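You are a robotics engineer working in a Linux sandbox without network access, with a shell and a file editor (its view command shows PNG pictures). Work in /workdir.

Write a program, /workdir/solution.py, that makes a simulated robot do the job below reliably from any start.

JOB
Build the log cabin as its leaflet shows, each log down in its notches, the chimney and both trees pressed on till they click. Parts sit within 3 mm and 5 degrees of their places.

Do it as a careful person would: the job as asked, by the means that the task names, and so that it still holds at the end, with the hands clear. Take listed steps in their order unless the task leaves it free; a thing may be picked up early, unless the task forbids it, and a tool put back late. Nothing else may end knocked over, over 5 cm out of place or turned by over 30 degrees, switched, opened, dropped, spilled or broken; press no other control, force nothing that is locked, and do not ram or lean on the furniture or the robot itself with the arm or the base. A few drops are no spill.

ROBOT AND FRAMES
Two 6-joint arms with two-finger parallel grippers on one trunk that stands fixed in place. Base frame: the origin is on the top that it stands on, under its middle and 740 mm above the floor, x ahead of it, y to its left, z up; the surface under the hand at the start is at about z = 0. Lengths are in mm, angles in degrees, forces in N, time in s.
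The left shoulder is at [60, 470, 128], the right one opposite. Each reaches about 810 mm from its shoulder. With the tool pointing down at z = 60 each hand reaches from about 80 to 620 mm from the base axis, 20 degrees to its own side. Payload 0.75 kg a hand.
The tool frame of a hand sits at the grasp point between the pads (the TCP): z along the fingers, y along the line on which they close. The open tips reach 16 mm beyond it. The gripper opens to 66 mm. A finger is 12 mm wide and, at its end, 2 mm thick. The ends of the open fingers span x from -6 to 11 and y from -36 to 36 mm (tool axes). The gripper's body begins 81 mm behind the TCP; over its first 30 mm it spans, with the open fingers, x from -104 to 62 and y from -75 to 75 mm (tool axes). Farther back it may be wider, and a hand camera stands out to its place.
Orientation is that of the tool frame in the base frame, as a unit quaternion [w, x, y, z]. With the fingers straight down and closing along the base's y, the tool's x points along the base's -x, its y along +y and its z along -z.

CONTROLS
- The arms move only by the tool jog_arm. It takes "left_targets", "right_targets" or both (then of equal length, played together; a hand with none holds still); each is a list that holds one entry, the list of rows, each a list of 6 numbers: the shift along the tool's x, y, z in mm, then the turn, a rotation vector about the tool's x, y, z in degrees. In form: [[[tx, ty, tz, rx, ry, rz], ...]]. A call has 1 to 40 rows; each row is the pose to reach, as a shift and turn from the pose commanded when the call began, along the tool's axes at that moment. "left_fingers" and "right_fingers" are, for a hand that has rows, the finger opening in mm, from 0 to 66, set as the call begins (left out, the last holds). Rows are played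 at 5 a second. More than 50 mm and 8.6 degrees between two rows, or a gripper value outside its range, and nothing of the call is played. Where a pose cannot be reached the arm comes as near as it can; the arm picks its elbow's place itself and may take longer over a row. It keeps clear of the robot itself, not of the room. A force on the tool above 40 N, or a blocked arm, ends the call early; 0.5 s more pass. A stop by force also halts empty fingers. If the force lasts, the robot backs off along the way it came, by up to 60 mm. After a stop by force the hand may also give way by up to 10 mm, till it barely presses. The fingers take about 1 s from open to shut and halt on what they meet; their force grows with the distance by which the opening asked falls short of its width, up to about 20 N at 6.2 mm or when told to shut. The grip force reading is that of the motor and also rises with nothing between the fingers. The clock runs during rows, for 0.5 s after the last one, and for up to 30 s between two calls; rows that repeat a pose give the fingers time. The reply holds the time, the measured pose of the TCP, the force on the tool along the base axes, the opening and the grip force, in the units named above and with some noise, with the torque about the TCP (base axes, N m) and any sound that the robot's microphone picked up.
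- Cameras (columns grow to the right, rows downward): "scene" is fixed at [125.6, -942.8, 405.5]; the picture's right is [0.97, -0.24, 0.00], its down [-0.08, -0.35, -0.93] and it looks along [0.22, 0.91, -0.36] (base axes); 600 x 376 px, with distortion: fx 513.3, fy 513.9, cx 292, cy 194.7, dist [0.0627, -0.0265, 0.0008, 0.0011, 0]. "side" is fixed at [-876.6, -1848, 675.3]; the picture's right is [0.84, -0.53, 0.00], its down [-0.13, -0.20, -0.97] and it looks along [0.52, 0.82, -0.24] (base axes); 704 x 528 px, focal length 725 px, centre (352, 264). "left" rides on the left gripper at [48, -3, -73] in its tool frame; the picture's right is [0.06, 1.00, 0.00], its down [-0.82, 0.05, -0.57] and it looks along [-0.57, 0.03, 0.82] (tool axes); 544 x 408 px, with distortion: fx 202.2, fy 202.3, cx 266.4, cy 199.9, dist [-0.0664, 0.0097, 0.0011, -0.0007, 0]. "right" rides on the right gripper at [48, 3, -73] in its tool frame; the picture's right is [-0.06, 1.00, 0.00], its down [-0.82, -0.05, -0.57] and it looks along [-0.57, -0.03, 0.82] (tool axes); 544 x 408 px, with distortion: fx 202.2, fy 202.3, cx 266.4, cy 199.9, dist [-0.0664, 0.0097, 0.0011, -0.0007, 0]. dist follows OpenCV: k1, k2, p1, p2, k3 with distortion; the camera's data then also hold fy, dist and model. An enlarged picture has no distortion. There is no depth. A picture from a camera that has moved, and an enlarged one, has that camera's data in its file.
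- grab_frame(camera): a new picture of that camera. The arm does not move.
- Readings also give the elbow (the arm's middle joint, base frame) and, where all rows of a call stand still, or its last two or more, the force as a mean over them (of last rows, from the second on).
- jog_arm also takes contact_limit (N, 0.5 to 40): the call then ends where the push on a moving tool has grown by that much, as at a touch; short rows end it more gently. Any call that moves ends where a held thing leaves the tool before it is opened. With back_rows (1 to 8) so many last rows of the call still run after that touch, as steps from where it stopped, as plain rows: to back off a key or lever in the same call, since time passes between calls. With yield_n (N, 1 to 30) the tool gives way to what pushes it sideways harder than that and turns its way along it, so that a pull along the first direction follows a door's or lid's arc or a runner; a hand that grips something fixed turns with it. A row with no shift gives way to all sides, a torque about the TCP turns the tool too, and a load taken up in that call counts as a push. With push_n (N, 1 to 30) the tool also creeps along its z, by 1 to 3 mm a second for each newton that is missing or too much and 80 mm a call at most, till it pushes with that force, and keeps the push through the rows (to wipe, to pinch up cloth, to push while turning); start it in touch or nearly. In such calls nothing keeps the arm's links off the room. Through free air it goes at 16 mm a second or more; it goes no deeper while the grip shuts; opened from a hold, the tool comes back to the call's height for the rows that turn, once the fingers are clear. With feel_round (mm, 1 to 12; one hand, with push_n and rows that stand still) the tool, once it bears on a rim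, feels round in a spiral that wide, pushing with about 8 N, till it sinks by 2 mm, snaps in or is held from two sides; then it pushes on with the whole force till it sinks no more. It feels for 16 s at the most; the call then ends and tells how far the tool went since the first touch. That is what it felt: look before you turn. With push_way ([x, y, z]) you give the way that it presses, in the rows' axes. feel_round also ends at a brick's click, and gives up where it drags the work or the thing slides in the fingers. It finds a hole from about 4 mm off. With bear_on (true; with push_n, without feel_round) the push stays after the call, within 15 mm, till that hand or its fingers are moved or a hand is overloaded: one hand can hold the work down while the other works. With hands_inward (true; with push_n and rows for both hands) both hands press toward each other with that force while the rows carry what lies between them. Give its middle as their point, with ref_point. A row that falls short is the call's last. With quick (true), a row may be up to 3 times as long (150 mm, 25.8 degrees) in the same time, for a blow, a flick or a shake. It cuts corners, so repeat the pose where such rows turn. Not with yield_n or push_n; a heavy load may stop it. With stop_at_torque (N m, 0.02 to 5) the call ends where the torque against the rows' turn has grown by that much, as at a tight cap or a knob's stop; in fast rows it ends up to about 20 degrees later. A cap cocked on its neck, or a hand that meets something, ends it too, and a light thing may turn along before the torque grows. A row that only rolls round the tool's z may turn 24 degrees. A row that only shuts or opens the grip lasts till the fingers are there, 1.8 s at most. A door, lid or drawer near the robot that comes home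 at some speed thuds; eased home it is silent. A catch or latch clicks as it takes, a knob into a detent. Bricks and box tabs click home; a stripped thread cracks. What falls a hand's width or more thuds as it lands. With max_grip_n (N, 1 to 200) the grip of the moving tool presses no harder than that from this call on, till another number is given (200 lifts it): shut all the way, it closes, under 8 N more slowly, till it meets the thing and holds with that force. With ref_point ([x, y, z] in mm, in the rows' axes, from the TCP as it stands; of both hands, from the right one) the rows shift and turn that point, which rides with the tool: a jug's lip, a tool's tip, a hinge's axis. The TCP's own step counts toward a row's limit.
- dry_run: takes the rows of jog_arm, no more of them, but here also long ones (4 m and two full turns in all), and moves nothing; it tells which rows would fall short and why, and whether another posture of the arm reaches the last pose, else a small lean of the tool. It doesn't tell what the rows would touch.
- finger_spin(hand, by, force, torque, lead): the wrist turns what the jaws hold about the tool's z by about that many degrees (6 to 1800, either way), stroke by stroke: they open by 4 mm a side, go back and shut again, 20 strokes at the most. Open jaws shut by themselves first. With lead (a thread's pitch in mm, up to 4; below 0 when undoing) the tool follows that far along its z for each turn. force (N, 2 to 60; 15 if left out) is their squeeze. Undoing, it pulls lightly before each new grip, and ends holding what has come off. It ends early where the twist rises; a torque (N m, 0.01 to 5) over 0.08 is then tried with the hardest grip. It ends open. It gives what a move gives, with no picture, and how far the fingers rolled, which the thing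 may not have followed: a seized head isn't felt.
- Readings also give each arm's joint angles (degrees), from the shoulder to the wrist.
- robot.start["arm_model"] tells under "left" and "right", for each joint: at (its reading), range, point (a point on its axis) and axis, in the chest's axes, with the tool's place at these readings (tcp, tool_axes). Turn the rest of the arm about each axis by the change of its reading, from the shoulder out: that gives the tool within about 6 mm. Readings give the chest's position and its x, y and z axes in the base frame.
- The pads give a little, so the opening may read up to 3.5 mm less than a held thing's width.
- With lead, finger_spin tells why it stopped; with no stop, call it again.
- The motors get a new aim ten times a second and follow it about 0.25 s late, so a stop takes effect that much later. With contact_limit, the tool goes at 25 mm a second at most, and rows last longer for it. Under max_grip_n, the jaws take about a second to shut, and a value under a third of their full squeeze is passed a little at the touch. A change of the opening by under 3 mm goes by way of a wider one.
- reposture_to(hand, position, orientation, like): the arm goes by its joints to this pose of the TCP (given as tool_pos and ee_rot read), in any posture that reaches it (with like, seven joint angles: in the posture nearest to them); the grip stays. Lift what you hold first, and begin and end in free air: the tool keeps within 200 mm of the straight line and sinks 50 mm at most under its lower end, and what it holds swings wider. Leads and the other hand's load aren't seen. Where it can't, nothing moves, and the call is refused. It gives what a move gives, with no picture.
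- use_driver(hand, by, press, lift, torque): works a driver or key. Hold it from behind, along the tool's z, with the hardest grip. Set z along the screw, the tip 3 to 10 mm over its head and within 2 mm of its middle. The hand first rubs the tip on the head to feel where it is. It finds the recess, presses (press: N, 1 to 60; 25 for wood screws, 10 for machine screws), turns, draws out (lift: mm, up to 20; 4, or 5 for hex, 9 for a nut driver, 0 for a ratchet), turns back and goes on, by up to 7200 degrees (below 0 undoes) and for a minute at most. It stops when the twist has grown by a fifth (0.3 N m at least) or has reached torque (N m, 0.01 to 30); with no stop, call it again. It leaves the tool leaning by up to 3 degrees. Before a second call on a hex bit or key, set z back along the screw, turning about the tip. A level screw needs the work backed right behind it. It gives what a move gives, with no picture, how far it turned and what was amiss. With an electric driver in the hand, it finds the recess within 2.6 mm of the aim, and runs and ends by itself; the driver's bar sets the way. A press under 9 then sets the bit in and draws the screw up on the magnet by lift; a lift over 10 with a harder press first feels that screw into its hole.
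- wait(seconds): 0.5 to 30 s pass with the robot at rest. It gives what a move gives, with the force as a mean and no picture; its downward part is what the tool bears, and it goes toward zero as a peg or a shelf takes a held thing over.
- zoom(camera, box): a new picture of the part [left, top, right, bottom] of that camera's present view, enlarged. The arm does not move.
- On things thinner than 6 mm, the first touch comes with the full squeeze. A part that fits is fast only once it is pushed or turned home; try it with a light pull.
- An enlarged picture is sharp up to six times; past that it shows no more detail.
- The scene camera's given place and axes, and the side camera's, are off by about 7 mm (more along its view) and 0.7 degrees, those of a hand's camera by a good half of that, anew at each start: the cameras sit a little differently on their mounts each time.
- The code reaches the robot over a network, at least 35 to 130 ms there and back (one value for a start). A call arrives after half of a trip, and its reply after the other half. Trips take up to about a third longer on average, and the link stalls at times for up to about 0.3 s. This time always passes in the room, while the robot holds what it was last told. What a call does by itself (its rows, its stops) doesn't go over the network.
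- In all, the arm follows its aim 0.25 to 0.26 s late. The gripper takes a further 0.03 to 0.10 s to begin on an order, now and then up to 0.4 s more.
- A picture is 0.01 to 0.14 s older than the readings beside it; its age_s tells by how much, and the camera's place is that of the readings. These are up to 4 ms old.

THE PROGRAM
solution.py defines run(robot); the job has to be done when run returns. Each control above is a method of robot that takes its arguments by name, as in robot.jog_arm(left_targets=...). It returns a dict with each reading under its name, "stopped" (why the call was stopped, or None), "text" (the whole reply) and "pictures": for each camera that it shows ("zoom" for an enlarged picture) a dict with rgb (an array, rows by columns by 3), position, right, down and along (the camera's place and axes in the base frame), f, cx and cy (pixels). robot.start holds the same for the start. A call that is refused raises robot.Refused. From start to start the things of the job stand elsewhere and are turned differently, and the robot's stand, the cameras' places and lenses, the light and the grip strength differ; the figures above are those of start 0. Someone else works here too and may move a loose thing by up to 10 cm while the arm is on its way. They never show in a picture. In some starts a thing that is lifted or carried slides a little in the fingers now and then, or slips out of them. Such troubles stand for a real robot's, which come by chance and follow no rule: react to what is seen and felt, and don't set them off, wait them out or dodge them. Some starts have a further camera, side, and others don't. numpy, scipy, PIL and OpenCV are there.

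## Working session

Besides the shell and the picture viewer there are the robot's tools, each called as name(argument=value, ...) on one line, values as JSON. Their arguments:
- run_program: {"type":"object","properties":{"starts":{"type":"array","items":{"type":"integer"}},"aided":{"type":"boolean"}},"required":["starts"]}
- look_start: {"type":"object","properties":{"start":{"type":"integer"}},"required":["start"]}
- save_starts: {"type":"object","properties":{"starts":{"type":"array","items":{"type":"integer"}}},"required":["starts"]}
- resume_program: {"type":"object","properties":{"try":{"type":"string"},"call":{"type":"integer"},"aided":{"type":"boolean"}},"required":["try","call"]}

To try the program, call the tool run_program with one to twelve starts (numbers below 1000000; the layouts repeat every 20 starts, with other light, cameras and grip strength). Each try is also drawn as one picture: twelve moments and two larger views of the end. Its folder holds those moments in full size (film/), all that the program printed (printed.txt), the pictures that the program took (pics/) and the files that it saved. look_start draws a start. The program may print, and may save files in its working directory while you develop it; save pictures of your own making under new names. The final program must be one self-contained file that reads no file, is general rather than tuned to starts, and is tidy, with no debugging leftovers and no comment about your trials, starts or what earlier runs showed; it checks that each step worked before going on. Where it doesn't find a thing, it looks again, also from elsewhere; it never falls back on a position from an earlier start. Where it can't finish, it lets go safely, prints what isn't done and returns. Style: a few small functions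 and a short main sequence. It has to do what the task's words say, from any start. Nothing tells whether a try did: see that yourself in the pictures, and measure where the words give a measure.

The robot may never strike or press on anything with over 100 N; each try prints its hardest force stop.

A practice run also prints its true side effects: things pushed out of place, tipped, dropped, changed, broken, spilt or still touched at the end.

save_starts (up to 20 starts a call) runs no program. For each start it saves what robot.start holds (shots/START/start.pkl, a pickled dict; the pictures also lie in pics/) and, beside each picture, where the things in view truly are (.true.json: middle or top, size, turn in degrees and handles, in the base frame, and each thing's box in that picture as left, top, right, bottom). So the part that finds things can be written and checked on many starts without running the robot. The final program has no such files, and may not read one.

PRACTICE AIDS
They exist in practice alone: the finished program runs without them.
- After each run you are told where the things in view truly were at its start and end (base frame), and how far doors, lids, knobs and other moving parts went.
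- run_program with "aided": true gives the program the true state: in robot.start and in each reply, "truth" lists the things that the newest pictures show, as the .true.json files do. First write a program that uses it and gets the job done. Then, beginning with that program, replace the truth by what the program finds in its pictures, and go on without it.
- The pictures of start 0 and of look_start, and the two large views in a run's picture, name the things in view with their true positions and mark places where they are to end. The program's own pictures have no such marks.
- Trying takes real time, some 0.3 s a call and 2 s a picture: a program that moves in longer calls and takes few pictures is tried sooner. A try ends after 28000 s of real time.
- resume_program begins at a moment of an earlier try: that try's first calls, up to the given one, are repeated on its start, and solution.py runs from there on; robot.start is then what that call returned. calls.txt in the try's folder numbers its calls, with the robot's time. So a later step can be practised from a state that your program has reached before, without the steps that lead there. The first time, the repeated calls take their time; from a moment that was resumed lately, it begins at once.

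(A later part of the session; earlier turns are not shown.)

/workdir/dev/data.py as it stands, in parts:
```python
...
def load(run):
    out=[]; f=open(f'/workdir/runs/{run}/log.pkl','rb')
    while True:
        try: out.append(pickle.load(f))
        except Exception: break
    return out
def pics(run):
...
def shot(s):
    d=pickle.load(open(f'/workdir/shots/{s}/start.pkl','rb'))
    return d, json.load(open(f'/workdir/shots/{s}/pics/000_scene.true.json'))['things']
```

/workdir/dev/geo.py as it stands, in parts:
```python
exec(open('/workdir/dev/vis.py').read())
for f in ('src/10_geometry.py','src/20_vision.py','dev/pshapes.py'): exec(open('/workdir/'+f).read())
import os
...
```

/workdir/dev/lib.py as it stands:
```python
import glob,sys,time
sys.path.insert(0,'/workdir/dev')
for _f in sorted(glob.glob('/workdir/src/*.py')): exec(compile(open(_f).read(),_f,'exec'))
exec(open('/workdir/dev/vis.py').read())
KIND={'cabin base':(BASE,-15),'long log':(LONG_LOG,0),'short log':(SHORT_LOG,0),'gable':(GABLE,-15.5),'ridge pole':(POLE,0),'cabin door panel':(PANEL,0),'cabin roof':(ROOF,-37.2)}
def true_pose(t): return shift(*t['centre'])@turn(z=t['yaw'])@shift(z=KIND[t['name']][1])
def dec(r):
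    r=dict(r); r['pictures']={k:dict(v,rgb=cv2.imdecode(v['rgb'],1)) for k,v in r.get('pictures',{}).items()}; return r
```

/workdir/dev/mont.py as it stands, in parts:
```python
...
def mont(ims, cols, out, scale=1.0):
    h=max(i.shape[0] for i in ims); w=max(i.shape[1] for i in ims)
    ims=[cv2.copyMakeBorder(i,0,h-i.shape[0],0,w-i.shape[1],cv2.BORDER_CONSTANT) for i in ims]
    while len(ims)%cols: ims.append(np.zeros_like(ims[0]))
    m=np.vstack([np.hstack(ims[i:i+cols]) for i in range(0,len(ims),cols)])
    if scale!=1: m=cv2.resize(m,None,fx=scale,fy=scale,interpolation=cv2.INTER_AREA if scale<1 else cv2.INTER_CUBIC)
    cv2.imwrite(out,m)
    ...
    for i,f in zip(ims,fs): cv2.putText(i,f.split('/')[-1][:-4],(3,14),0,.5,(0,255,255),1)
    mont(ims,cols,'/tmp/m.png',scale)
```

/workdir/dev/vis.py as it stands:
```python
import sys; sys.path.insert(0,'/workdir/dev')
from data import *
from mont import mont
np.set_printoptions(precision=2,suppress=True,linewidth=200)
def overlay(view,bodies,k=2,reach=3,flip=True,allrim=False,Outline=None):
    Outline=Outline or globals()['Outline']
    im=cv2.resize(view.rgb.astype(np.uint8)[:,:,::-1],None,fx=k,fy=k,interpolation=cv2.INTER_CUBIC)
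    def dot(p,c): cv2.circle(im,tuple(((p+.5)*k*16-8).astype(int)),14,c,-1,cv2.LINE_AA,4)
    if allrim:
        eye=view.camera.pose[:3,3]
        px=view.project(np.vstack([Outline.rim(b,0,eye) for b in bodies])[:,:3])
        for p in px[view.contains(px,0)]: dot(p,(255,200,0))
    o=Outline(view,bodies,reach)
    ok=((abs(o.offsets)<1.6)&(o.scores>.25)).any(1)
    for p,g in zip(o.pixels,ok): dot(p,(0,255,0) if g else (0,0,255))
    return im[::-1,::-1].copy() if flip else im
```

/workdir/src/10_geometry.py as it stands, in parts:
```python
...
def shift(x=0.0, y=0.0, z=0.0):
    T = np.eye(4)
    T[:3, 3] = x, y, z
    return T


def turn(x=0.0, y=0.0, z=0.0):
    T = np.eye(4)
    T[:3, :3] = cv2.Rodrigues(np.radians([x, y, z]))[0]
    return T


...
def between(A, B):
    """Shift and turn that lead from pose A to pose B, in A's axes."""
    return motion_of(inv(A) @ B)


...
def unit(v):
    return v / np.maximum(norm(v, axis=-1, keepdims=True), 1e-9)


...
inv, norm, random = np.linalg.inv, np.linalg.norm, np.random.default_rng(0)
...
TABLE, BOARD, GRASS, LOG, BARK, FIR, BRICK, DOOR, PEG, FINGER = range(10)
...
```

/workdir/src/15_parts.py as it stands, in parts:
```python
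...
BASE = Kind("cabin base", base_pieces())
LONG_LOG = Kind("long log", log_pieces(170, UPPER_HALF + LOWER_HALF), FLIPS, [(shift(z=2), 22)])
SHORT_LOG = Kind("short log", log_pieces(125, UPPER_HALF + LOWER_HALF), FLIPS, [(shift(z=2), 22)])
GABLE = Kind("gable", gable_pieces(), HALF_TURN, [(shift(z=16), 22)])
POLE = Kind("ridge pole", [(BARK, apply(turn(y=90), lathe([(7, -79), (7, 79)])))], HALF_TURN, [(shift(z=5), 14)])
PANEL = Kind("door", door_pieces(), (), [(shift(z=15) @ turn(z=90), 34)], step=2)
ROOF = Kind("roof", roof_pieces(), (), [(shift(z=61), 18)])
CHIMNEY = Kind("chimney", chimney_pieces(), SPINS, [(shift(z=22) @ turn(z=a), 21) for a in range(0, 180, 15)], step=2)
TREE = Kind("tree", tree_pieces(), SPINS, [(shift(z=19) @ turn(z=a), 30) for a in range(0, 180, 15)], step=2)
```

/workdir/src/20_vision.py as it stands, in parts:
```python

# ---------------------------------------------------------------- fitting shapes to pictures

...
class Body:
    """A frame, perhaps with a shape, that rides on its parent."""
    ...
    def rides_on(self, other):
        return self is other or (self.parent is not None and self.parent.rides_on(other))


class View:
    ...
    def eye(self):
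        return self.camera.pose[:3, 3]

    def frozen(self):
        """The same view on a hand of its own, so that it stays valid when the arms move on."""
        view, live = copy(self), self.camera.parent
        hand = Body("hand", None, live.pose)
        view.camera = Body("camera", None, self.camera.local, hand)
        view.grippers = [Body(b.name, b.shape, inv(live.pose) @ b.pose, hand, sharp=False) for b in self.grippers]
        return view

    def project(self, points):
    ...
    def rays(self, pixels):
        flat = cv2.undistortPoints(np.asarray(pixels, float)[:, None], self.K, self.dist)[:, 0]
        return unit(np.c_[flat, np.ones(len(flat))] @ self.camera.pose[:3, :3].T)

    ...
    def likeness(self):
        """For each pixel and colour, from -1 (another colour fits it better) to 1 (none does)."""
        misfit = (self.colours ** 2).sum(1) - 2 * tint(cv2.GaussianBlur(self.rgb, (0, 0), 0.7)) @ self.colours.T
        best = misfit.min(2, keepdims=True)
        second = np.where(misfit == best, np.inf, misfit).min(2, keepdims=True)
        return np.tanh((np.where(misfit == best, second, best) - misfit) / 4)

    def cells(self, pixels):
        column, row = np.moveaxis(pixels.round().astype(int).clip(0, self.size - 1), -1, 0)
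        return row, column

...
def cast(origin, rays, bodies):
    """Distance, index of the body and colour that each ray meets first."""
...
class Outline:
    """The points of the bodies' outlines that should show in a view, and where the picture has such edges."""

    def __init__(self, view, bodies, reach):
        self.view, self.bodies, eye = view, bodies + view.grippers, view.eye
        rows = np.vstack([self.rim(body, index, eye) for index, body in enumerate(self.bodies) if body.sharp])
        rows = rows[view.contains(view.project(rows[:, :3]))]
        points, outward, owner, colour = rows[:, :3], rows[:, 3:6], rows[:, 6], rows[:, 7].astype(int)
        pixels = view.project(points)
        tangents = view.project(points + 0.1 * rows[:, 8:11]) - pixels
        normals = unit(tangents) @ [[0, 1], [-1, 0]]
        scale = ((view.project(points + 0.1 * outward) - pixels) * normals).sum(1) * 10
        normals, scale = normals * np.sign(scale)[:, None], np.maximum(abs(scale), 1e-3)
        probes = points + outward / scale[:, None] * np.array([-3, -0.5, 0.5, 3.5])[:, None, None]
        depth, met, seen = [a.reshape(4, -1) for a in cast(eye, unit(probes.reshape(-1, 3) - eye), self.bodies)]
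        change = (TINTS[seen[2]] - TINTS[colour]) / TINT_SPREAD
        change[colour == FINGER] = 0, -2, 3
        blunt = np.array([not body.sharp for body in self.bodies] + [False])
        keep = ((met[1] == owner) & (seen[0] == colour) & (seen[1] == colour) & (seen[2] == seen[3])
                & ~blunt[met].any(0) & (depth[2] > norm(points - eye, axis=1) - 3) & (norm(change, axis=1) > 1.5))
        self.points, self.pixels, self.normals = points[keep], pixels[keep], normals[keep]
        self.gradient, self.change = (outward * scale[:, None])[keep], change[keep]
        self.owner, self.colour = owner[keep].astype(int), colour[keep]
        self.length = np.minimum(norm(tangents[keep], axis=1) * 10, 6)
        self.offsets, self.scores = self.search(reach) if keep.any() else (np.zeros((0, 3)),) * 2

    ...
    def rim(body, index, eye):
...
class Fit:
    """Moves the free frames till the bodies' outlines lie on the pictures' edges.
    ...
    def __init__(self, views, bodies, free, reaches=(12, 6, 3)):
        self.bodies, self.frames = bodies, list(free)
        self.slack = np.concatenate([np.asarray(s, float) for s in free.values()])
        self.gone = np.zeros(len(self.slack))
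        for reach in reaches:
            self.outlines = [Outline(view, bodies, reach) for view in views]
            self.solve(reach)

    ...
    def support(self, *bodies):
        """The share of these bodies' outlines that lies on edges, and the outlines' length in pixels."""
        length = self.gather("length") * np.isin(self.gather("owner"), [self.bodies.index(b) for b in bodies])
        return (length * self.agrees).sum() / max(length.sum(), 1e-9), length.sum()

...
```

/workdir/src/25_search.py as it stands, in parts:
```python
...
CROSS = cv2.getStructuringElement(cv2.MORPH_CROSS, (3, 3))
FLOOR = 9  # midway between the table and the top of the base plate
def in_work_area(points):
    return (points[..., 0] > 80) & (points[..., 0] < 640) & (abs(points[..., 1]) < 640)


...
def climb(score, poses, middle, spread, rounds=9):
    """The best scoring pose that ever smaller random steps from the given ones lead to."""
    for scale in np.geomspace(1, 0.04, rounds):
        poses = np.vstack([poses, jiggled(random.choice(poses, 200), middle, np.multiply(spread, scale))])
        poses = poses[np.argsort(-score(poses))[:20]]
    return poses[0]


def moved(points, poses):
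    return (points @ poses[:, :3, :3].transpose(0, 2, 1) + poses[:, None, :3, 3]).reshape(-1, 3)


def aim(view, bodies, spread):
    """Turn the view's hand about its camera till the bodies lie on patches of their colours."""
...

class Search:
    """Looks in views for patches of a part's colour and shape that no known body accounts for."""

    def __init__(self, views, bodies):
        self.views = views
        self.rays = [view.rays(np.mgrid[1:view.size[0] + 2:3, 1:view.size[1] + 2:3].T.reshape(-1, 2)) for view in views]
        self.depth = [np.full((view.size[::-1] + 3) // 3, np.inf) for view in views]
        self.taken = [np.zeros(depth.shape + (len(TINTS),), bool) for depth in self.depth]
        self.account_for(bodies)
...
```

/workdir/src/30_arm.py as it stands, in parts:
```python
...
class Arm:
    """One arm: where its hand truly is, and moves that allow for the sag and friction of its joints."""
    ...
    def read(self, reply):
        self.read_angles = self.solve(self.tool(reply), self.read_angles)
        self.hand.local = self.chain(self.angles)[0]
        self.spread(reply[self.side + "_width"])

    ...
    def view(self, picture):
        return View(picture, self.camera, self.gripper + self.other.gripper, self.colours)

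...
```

```bash
cd /workdir && python3 - <<'E'
p='src/25_search.py'; s=open(p).read()
s=s[:s.index('class Search:')]+'''class Patch:
    """A stretch of one colour in a view that no known body accounts for."""

    def __init__(self, view, mask, covered, blind):
        self.view, self.rays = view, view.rays(np.argwhere(mask)[:, ::-1][::1 + mask.sum() // 400])
        self.sight, self.whole = unit(self.rays.mean(0)), not (grown(mask, 3) & blind).any()
        away = cv2.distanceTransform(np.uint8(~mask), cv2.DIST_L2, 3)
        self.evidence = cv2.blur(np.where(mask, 1, np.where(covered | blind, 0, -1 - away / 4)), (3, 3))

    def at_height(self, z):
        return self.view.eye + np.multiply.outer(z - self.view.eye[2], self.sight / min(self.sight[2], -0.01))

    def score(self, shape, poses):
        return self.evidence[self.view.cells(self.view.project(moved(shape.core, poses)))].reshape(len(poses), -1).mean(1)

    def share_on(self, body):
        return np.mean(cast(self.view.eye, self.rays, [body])[1] == 0)


def grown(mask, pixels):
    return cv2.dilate(np.uint8(mask), CROSS, iterations=pixels) > 0


def patches(view, bodies, colours):
    """The colour and the patch for all that the view shows of these colours apart from the bodies, largest first."""
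    grid = np.mgrid[1:view.size[0] + 1:3, 1:view.size[1] + 1:3].T
    known = cast(view.eye, view.rays(grid.reshape(-1, 2)), bodies + view.grippers)[2].reshape(grid.shape[:2])
    known = known.repeat(3, 0).repeat(3, 1)[:view.size[1], :view.size[0]]
    blind = np.pad(grown(known == FINGER, 2)[1:-1, 1:-1], 1, constant_values=True)
    for colour in colours:
        fresh = (view.likeness[..., colour] > 0) & ~grown(known == colour, 2) & ~blind
        count, labels, stats, _ = cv2.connectedComponentsWithStats(cv2.morphologyEx(np.uint8(fresh), cv2.MORPH_OPEN, CROSS))
        for label in 1 + np.argsort(-stats[1:, cv2.CC_STAT_AREA])[:(stats[1:, cv2.CC_STAT_AREA] > 40).sum()]:
            yield colour, Patch(view, labels == label, grown(known > GRASS, 2), blind)


def lay(kind, patch, rests):
    """The pose that best fills the patch among those that differ from the given ones by a level shift and turn."""
    shape, score = kind.shape, partial(patch.score, kind.shape)
    poses = np.array([turn(z=yaw) @ rest for rest in rests for yaw in range(0, 360, 10)])
    middles = moved(shape.middle[None], poses)
    poses[:, :3, 3] += patch.at_height(middles[:, 2]) - middles
    return climb(score, poses[np.argsort(-score(poses))[:6]], shape.middle, [shape.radius / 8] * 2 + [0, 0, 0, 8], 6)
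'''
open(p,'w').write(s)
p='src/20_vision.py'; s=open(p).read()
s=s.replace("def __init__(self, view, bodies, reach):","def __init__(self, view, bodies, reach, frames=None):")
s=s.replace('''        rows = np.vstack([self.rim(body, index, eye) for index, body in enumerate(self.bodies) if body.sharp])
''','''        telling = [body.sharp and (frames is None or any(body.rides_on(f) != view.camera.rides_on(f) for f in frames))
                   for body in self.bodies]
        rows = np.vstack([self.rim(self.bodies[index], index, eye) for index in np.flatnonzero(telling)])
''')
s=s.replace("Outline(view, bodies, reach) for view","Outline(view, bodies, reach, self.frames) for view")
open(p,'w').write(s)
E
cat > /tmp/d1.py <<'E'
exec(open('/workdir/dev/lib.py').read())
ims=[]
KIT={ROOF:1,LONG_LOG:6,GABLE:2,SHORT_LOG:4,POLE:1,TREE:2,CHIMNEY:1,PANEL:1}
for s in map(int,sys.argv[1:]):
    L=[(n,k,dec(r)) for n,k,r in load(f'008_start{s}')]
    class Rb: start=L[0][2]
    t=time.time()
    arms={c:Arm(Rb,c) for c in('left','right')}; arms['left'].other=arms['right']; arms['right'].other=arms['left']
    for c,arm in arms.items():
        vs=[arm.view(r['pictures'][c]) for n,k,r in L if c in r['pictures']]
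        for v in vs: v.grippers=[]
        m0=arm.camera.local
        f=Fit(vs,arm.gripper,{arm.camera:[4,4,4,.3,.3,.3]},(24,12,6,3)); #print(s,c,'mount',between(m0,arm.camera.local),np.array(f.support(*arm.tips)))
    views=[]
    for i,(n,k,r) in enumerate(L):
        if n=='jog_arm':
            for a in arms.values(): a.read(r)
        for c in arms:
            if c in r['pictures']: views.append(arms[c].view(r['pictures'][c]).frozen())
    views=[views[i] for i in (6,7,5,3,4,2)]
    v0=views[0]
    pose=lay(BASE,next(patches(v0,[],[GRASS]))[1],BASE.rests)
    tr=[]
    for a in (0,90,180,270):
        v=v0.frozen(); b=Body('base',BASE.shape,pose@turn(z=a))
        f=Fit([v],[b],{b:[30,30,.01,.01,.01,8],v.camera.parent:[6,6,6,3,3,3]},(16,12,6,3)); tr.append((f.support(b)[0],a,b))
    base=max(tr)[2]; bodies=[base]; out=[f'base {np.array([x[0] for x in tr])}']
    for v in views:
        aim(v,bodies,4); f=Fit([v],bodies,{v.camera.parent:[10,10,10,3,3,3],**{b:[3,3,3,.5,.5,2] for b in bodies[1:]}},(12,6,3)); out.append(f'| {f.support(*bodies)[0]:.2f}')
        for colour,patch in patches(v,bodies,[LOG,BARK,FIR,BRICK,DOOR]):
            if not(patch.whole and in_work_area(patch.at_height(20))): continue
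            tr=[]
            for kind in KIT:
                if kind.colour!=colour: continue
                b=Body(kind.name,kind.shape,lay(kind,patch,shift(z=FLOOR)@np.array(kind.rests)))
                sc=patch.score(kind.shape,b.pose[None])[0]
                if sc<-.3 or patch.share_on(b)<.5: continue
                f=Fit([v],bodies+[b],{b:[8,8,3,.5,.5,5]},(6,3)); tr.append((f.support(b)[0]*patch.share_on(b),f.support(b)[0],sc,b))
            if tr:
                tr.sort(key=lambda x:-x[0]); q,su,sc,b=tr[0]
                o=f'{b.name[:4]} {q:.2f}/{sc:.2f}'+(f'>{tr[1][0]:.2f}' if len(tr)>1 else '')
                if q>.7: bodies=bodies+[b]; out+=[o] if q<.9 or len(tr)>1 and tr[1][0]>q-.1 else []
                else: out.append('('+o+')')
    Fit(views,bodies,{**{v.camera.parent:[4,4,4,1,1,1] for v in views},**{b:[3,3,2,.5,.5,3] for b in bodies[1:]}},(5,3))
    print(s,len(bodies),f'{time.time()-t:.1f}s',' '.join(out).replace('0.','.'))
    T=shot(s)[1]; W=true_pose(T[0])@inv(base.pose)
    print('  err',*[round(min([999]+[norm((W@b.pose)[:3,3]-true_pose(x)[:3,3]) for b in bodies if b.shape is KIND[x['name']][0].shape])) for x in T])
    ims+=[overlay(v,bodies,k=1,Outline=Outline)[130:] for v in views]
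mont(ims[:6],3,'/tmp/m.png',1.1)
E
export OMP_NUM_THREADS=1; python3 /tmp/d1.py 9 10 11 12 13 > /tmp/o2 & python3 /tmp/d1.py 4 5 6 7 8; wait; cat /tmp/o2
```

```text
4 18 5.3s base [.71 .38 1.   .33] | 1.00 long .85/.94>.53 | .99 | .95 | .99 | .99 door .80/.41 | .97 roof .86/.98
  err 0 3 4 4 3 3 3 5 4 3 2 4 5 999 4 5
5 19 5.2s base [.75 .37 1.   .35] | 1.00 long .89/.85>.66 shor .90/.82>.78 long .90/.76>.66 door .79/.38 | .99 (ridg .16/-.12) | .98 long .88/.88>.56 shor .81/.91>.80 shor .89/.93>.77 shor .88/.95>.75 | .98 | .99 ridg .87/.39 | .23 ridg .78/.16 (door .47/-.14)
  err 0 3 3 4 4 53 3 3 3 3 2 3 4 5 2 999
6 18 5.2s base [.7  .29 1.   .34] | 1.00 shor .90/.89>.83 | .98 long .70/.77>.48 long .80/.77>.51 (shor .00/-.18) | .98 shor .88/.91>.77 | .99 door .80/.15 | .96 | .96
  err 0 4 3 5 4 3 3 4 3 2 2 3 5 6 2 999
7 17 5.4s base [.36 .73 .35 1.  ] | 1.00 shor .89/.77>.80 | .99 | .98 shor .80/.82>.79 shor .85/.87>.68 | .99 | .98 | .99
  err 0 3 3 3 4 53 2 3 3 1 1 658 4 999 2 4
8 17 5.7s base [.35 .68 .35 1.  ] | 1.00 | .99 (ridg .07/.63) | .98 long .88/-.17>.74 shor .70/.87>.58 shor .90/.92>.74 ridg .87/.60 (ridg .51/-.08) | .95 door .86/.43 | .98 | .96 (roof .55/.90)
  err 0 4 3 4 4 3 3 4 4 3 3 663 3 696 3 999
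9 18 4.6s base [.3  .71 .3  1.  ] | 1.00 shor .88/.68>.78 | .98 | .98 gabl .76/.56>.73 | .99 door .81/.30 | .98 | .97 roof .87/.90
  err 0 4 4 6 4 5 4 5 53 3 2 4 2 999 2 4
10 19 5.5s base [.73 .34 1.   .34] | 1.00 | .99 | .97 shor .78/.84>.71 shor .84/.84>.76 ridg .87/.58 (ridg .52/-.02) ridg .88/.45 | .97 | 1.00 | .98 roof .82/.94 (ridg .02/.18)
  err 0 3 3 3 4 3 3 4 4 3 3 704 1 732 1 1
11 17 4.9s base [.31 .72 .34 .99] | .99 | .99 | .99 shor .95/.86>.87 | 1.00 | .99 door .79/.32 | .76 roof .83/.99
  err 0 3 3 3 4 3 2 3 3 2 3 695 3 999 3 4
12 17 5.2s base [.33 .75 .36 .99] | .99 shor .78/.75>.75 shor .89/.76>.70 long .84/.69>.58 | .96 | .96 long .89/.80>.58 shor .81/.89>.73 | .99 | .99 gabl .77/.71>.45 | .98
  err 0 5 3 5 5 4 3 5 4 4 2 5 2 999 2 999
13 18 5.6s base [.71 .34 1.   .34] | 1.00 | .99 | .97 shor .89/.97>.77 (ridg .58/.52) (ridg .15/-.28) (ridg .27/.14) | 1.00 | .99 | .99 roof .88/.97
  err 0 4 3 5 5 3 3 5 4 3 4 674 2 3 2 3
```

```bash
cd /workdir && python3 - <<'E'
import sys; sys.path.insert(0,'dev')
exec(open('dev/lib.py').read())
ims=[]
for run in ('003_start0','004_start0','005_start0'):
    for i,c,v,last,tr,z in pics(run):
        if not z: continue
        M=np.array([v['right'],v['down'],v['along']]); p=M@(np.array([338,-188,35])-v['position']); u=p[:2]/p[2]*v['f']+[v['cx'],v['cy']]
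        H,W=v['rgb'].shape[:2]
        if p[2]>0 and 60<u[0]<W-60 and 60<u[1]<H-60:
            print(run,i,c,v['position']); h=45/p[2]*v['f']
            ims.append(cv2.resize(cv2.getRectSubPix(v['rgb'][:,:,::-1].copy(),(int(2*h),int(2*h)),tuple(u)),(300,300)))
mont(ims,5,'/tmp/m.png')
E
```

```text
Traceback (most recent call last):
  File "<stdin>", line 5, in <module>
  File "/workdir/dev/data.py", line 11, in pics
    for i,(name,kw,r) in enumerate(load(run)):
                                   ~~~~^^^^^
  File "/workdir/dev/data.py", line 3, in load
    out=[]; f=open(f'/workdir/runs/{run}/log.pkl','rb')
              ~~~~^^^^^^^^^^^^^^^^^^^^^^^^^^^^^^^^^^^^^
FileNotFoundError: [Errno 2] No such file or directory: '/workdir/runs/003_start0/log.pkl'
```

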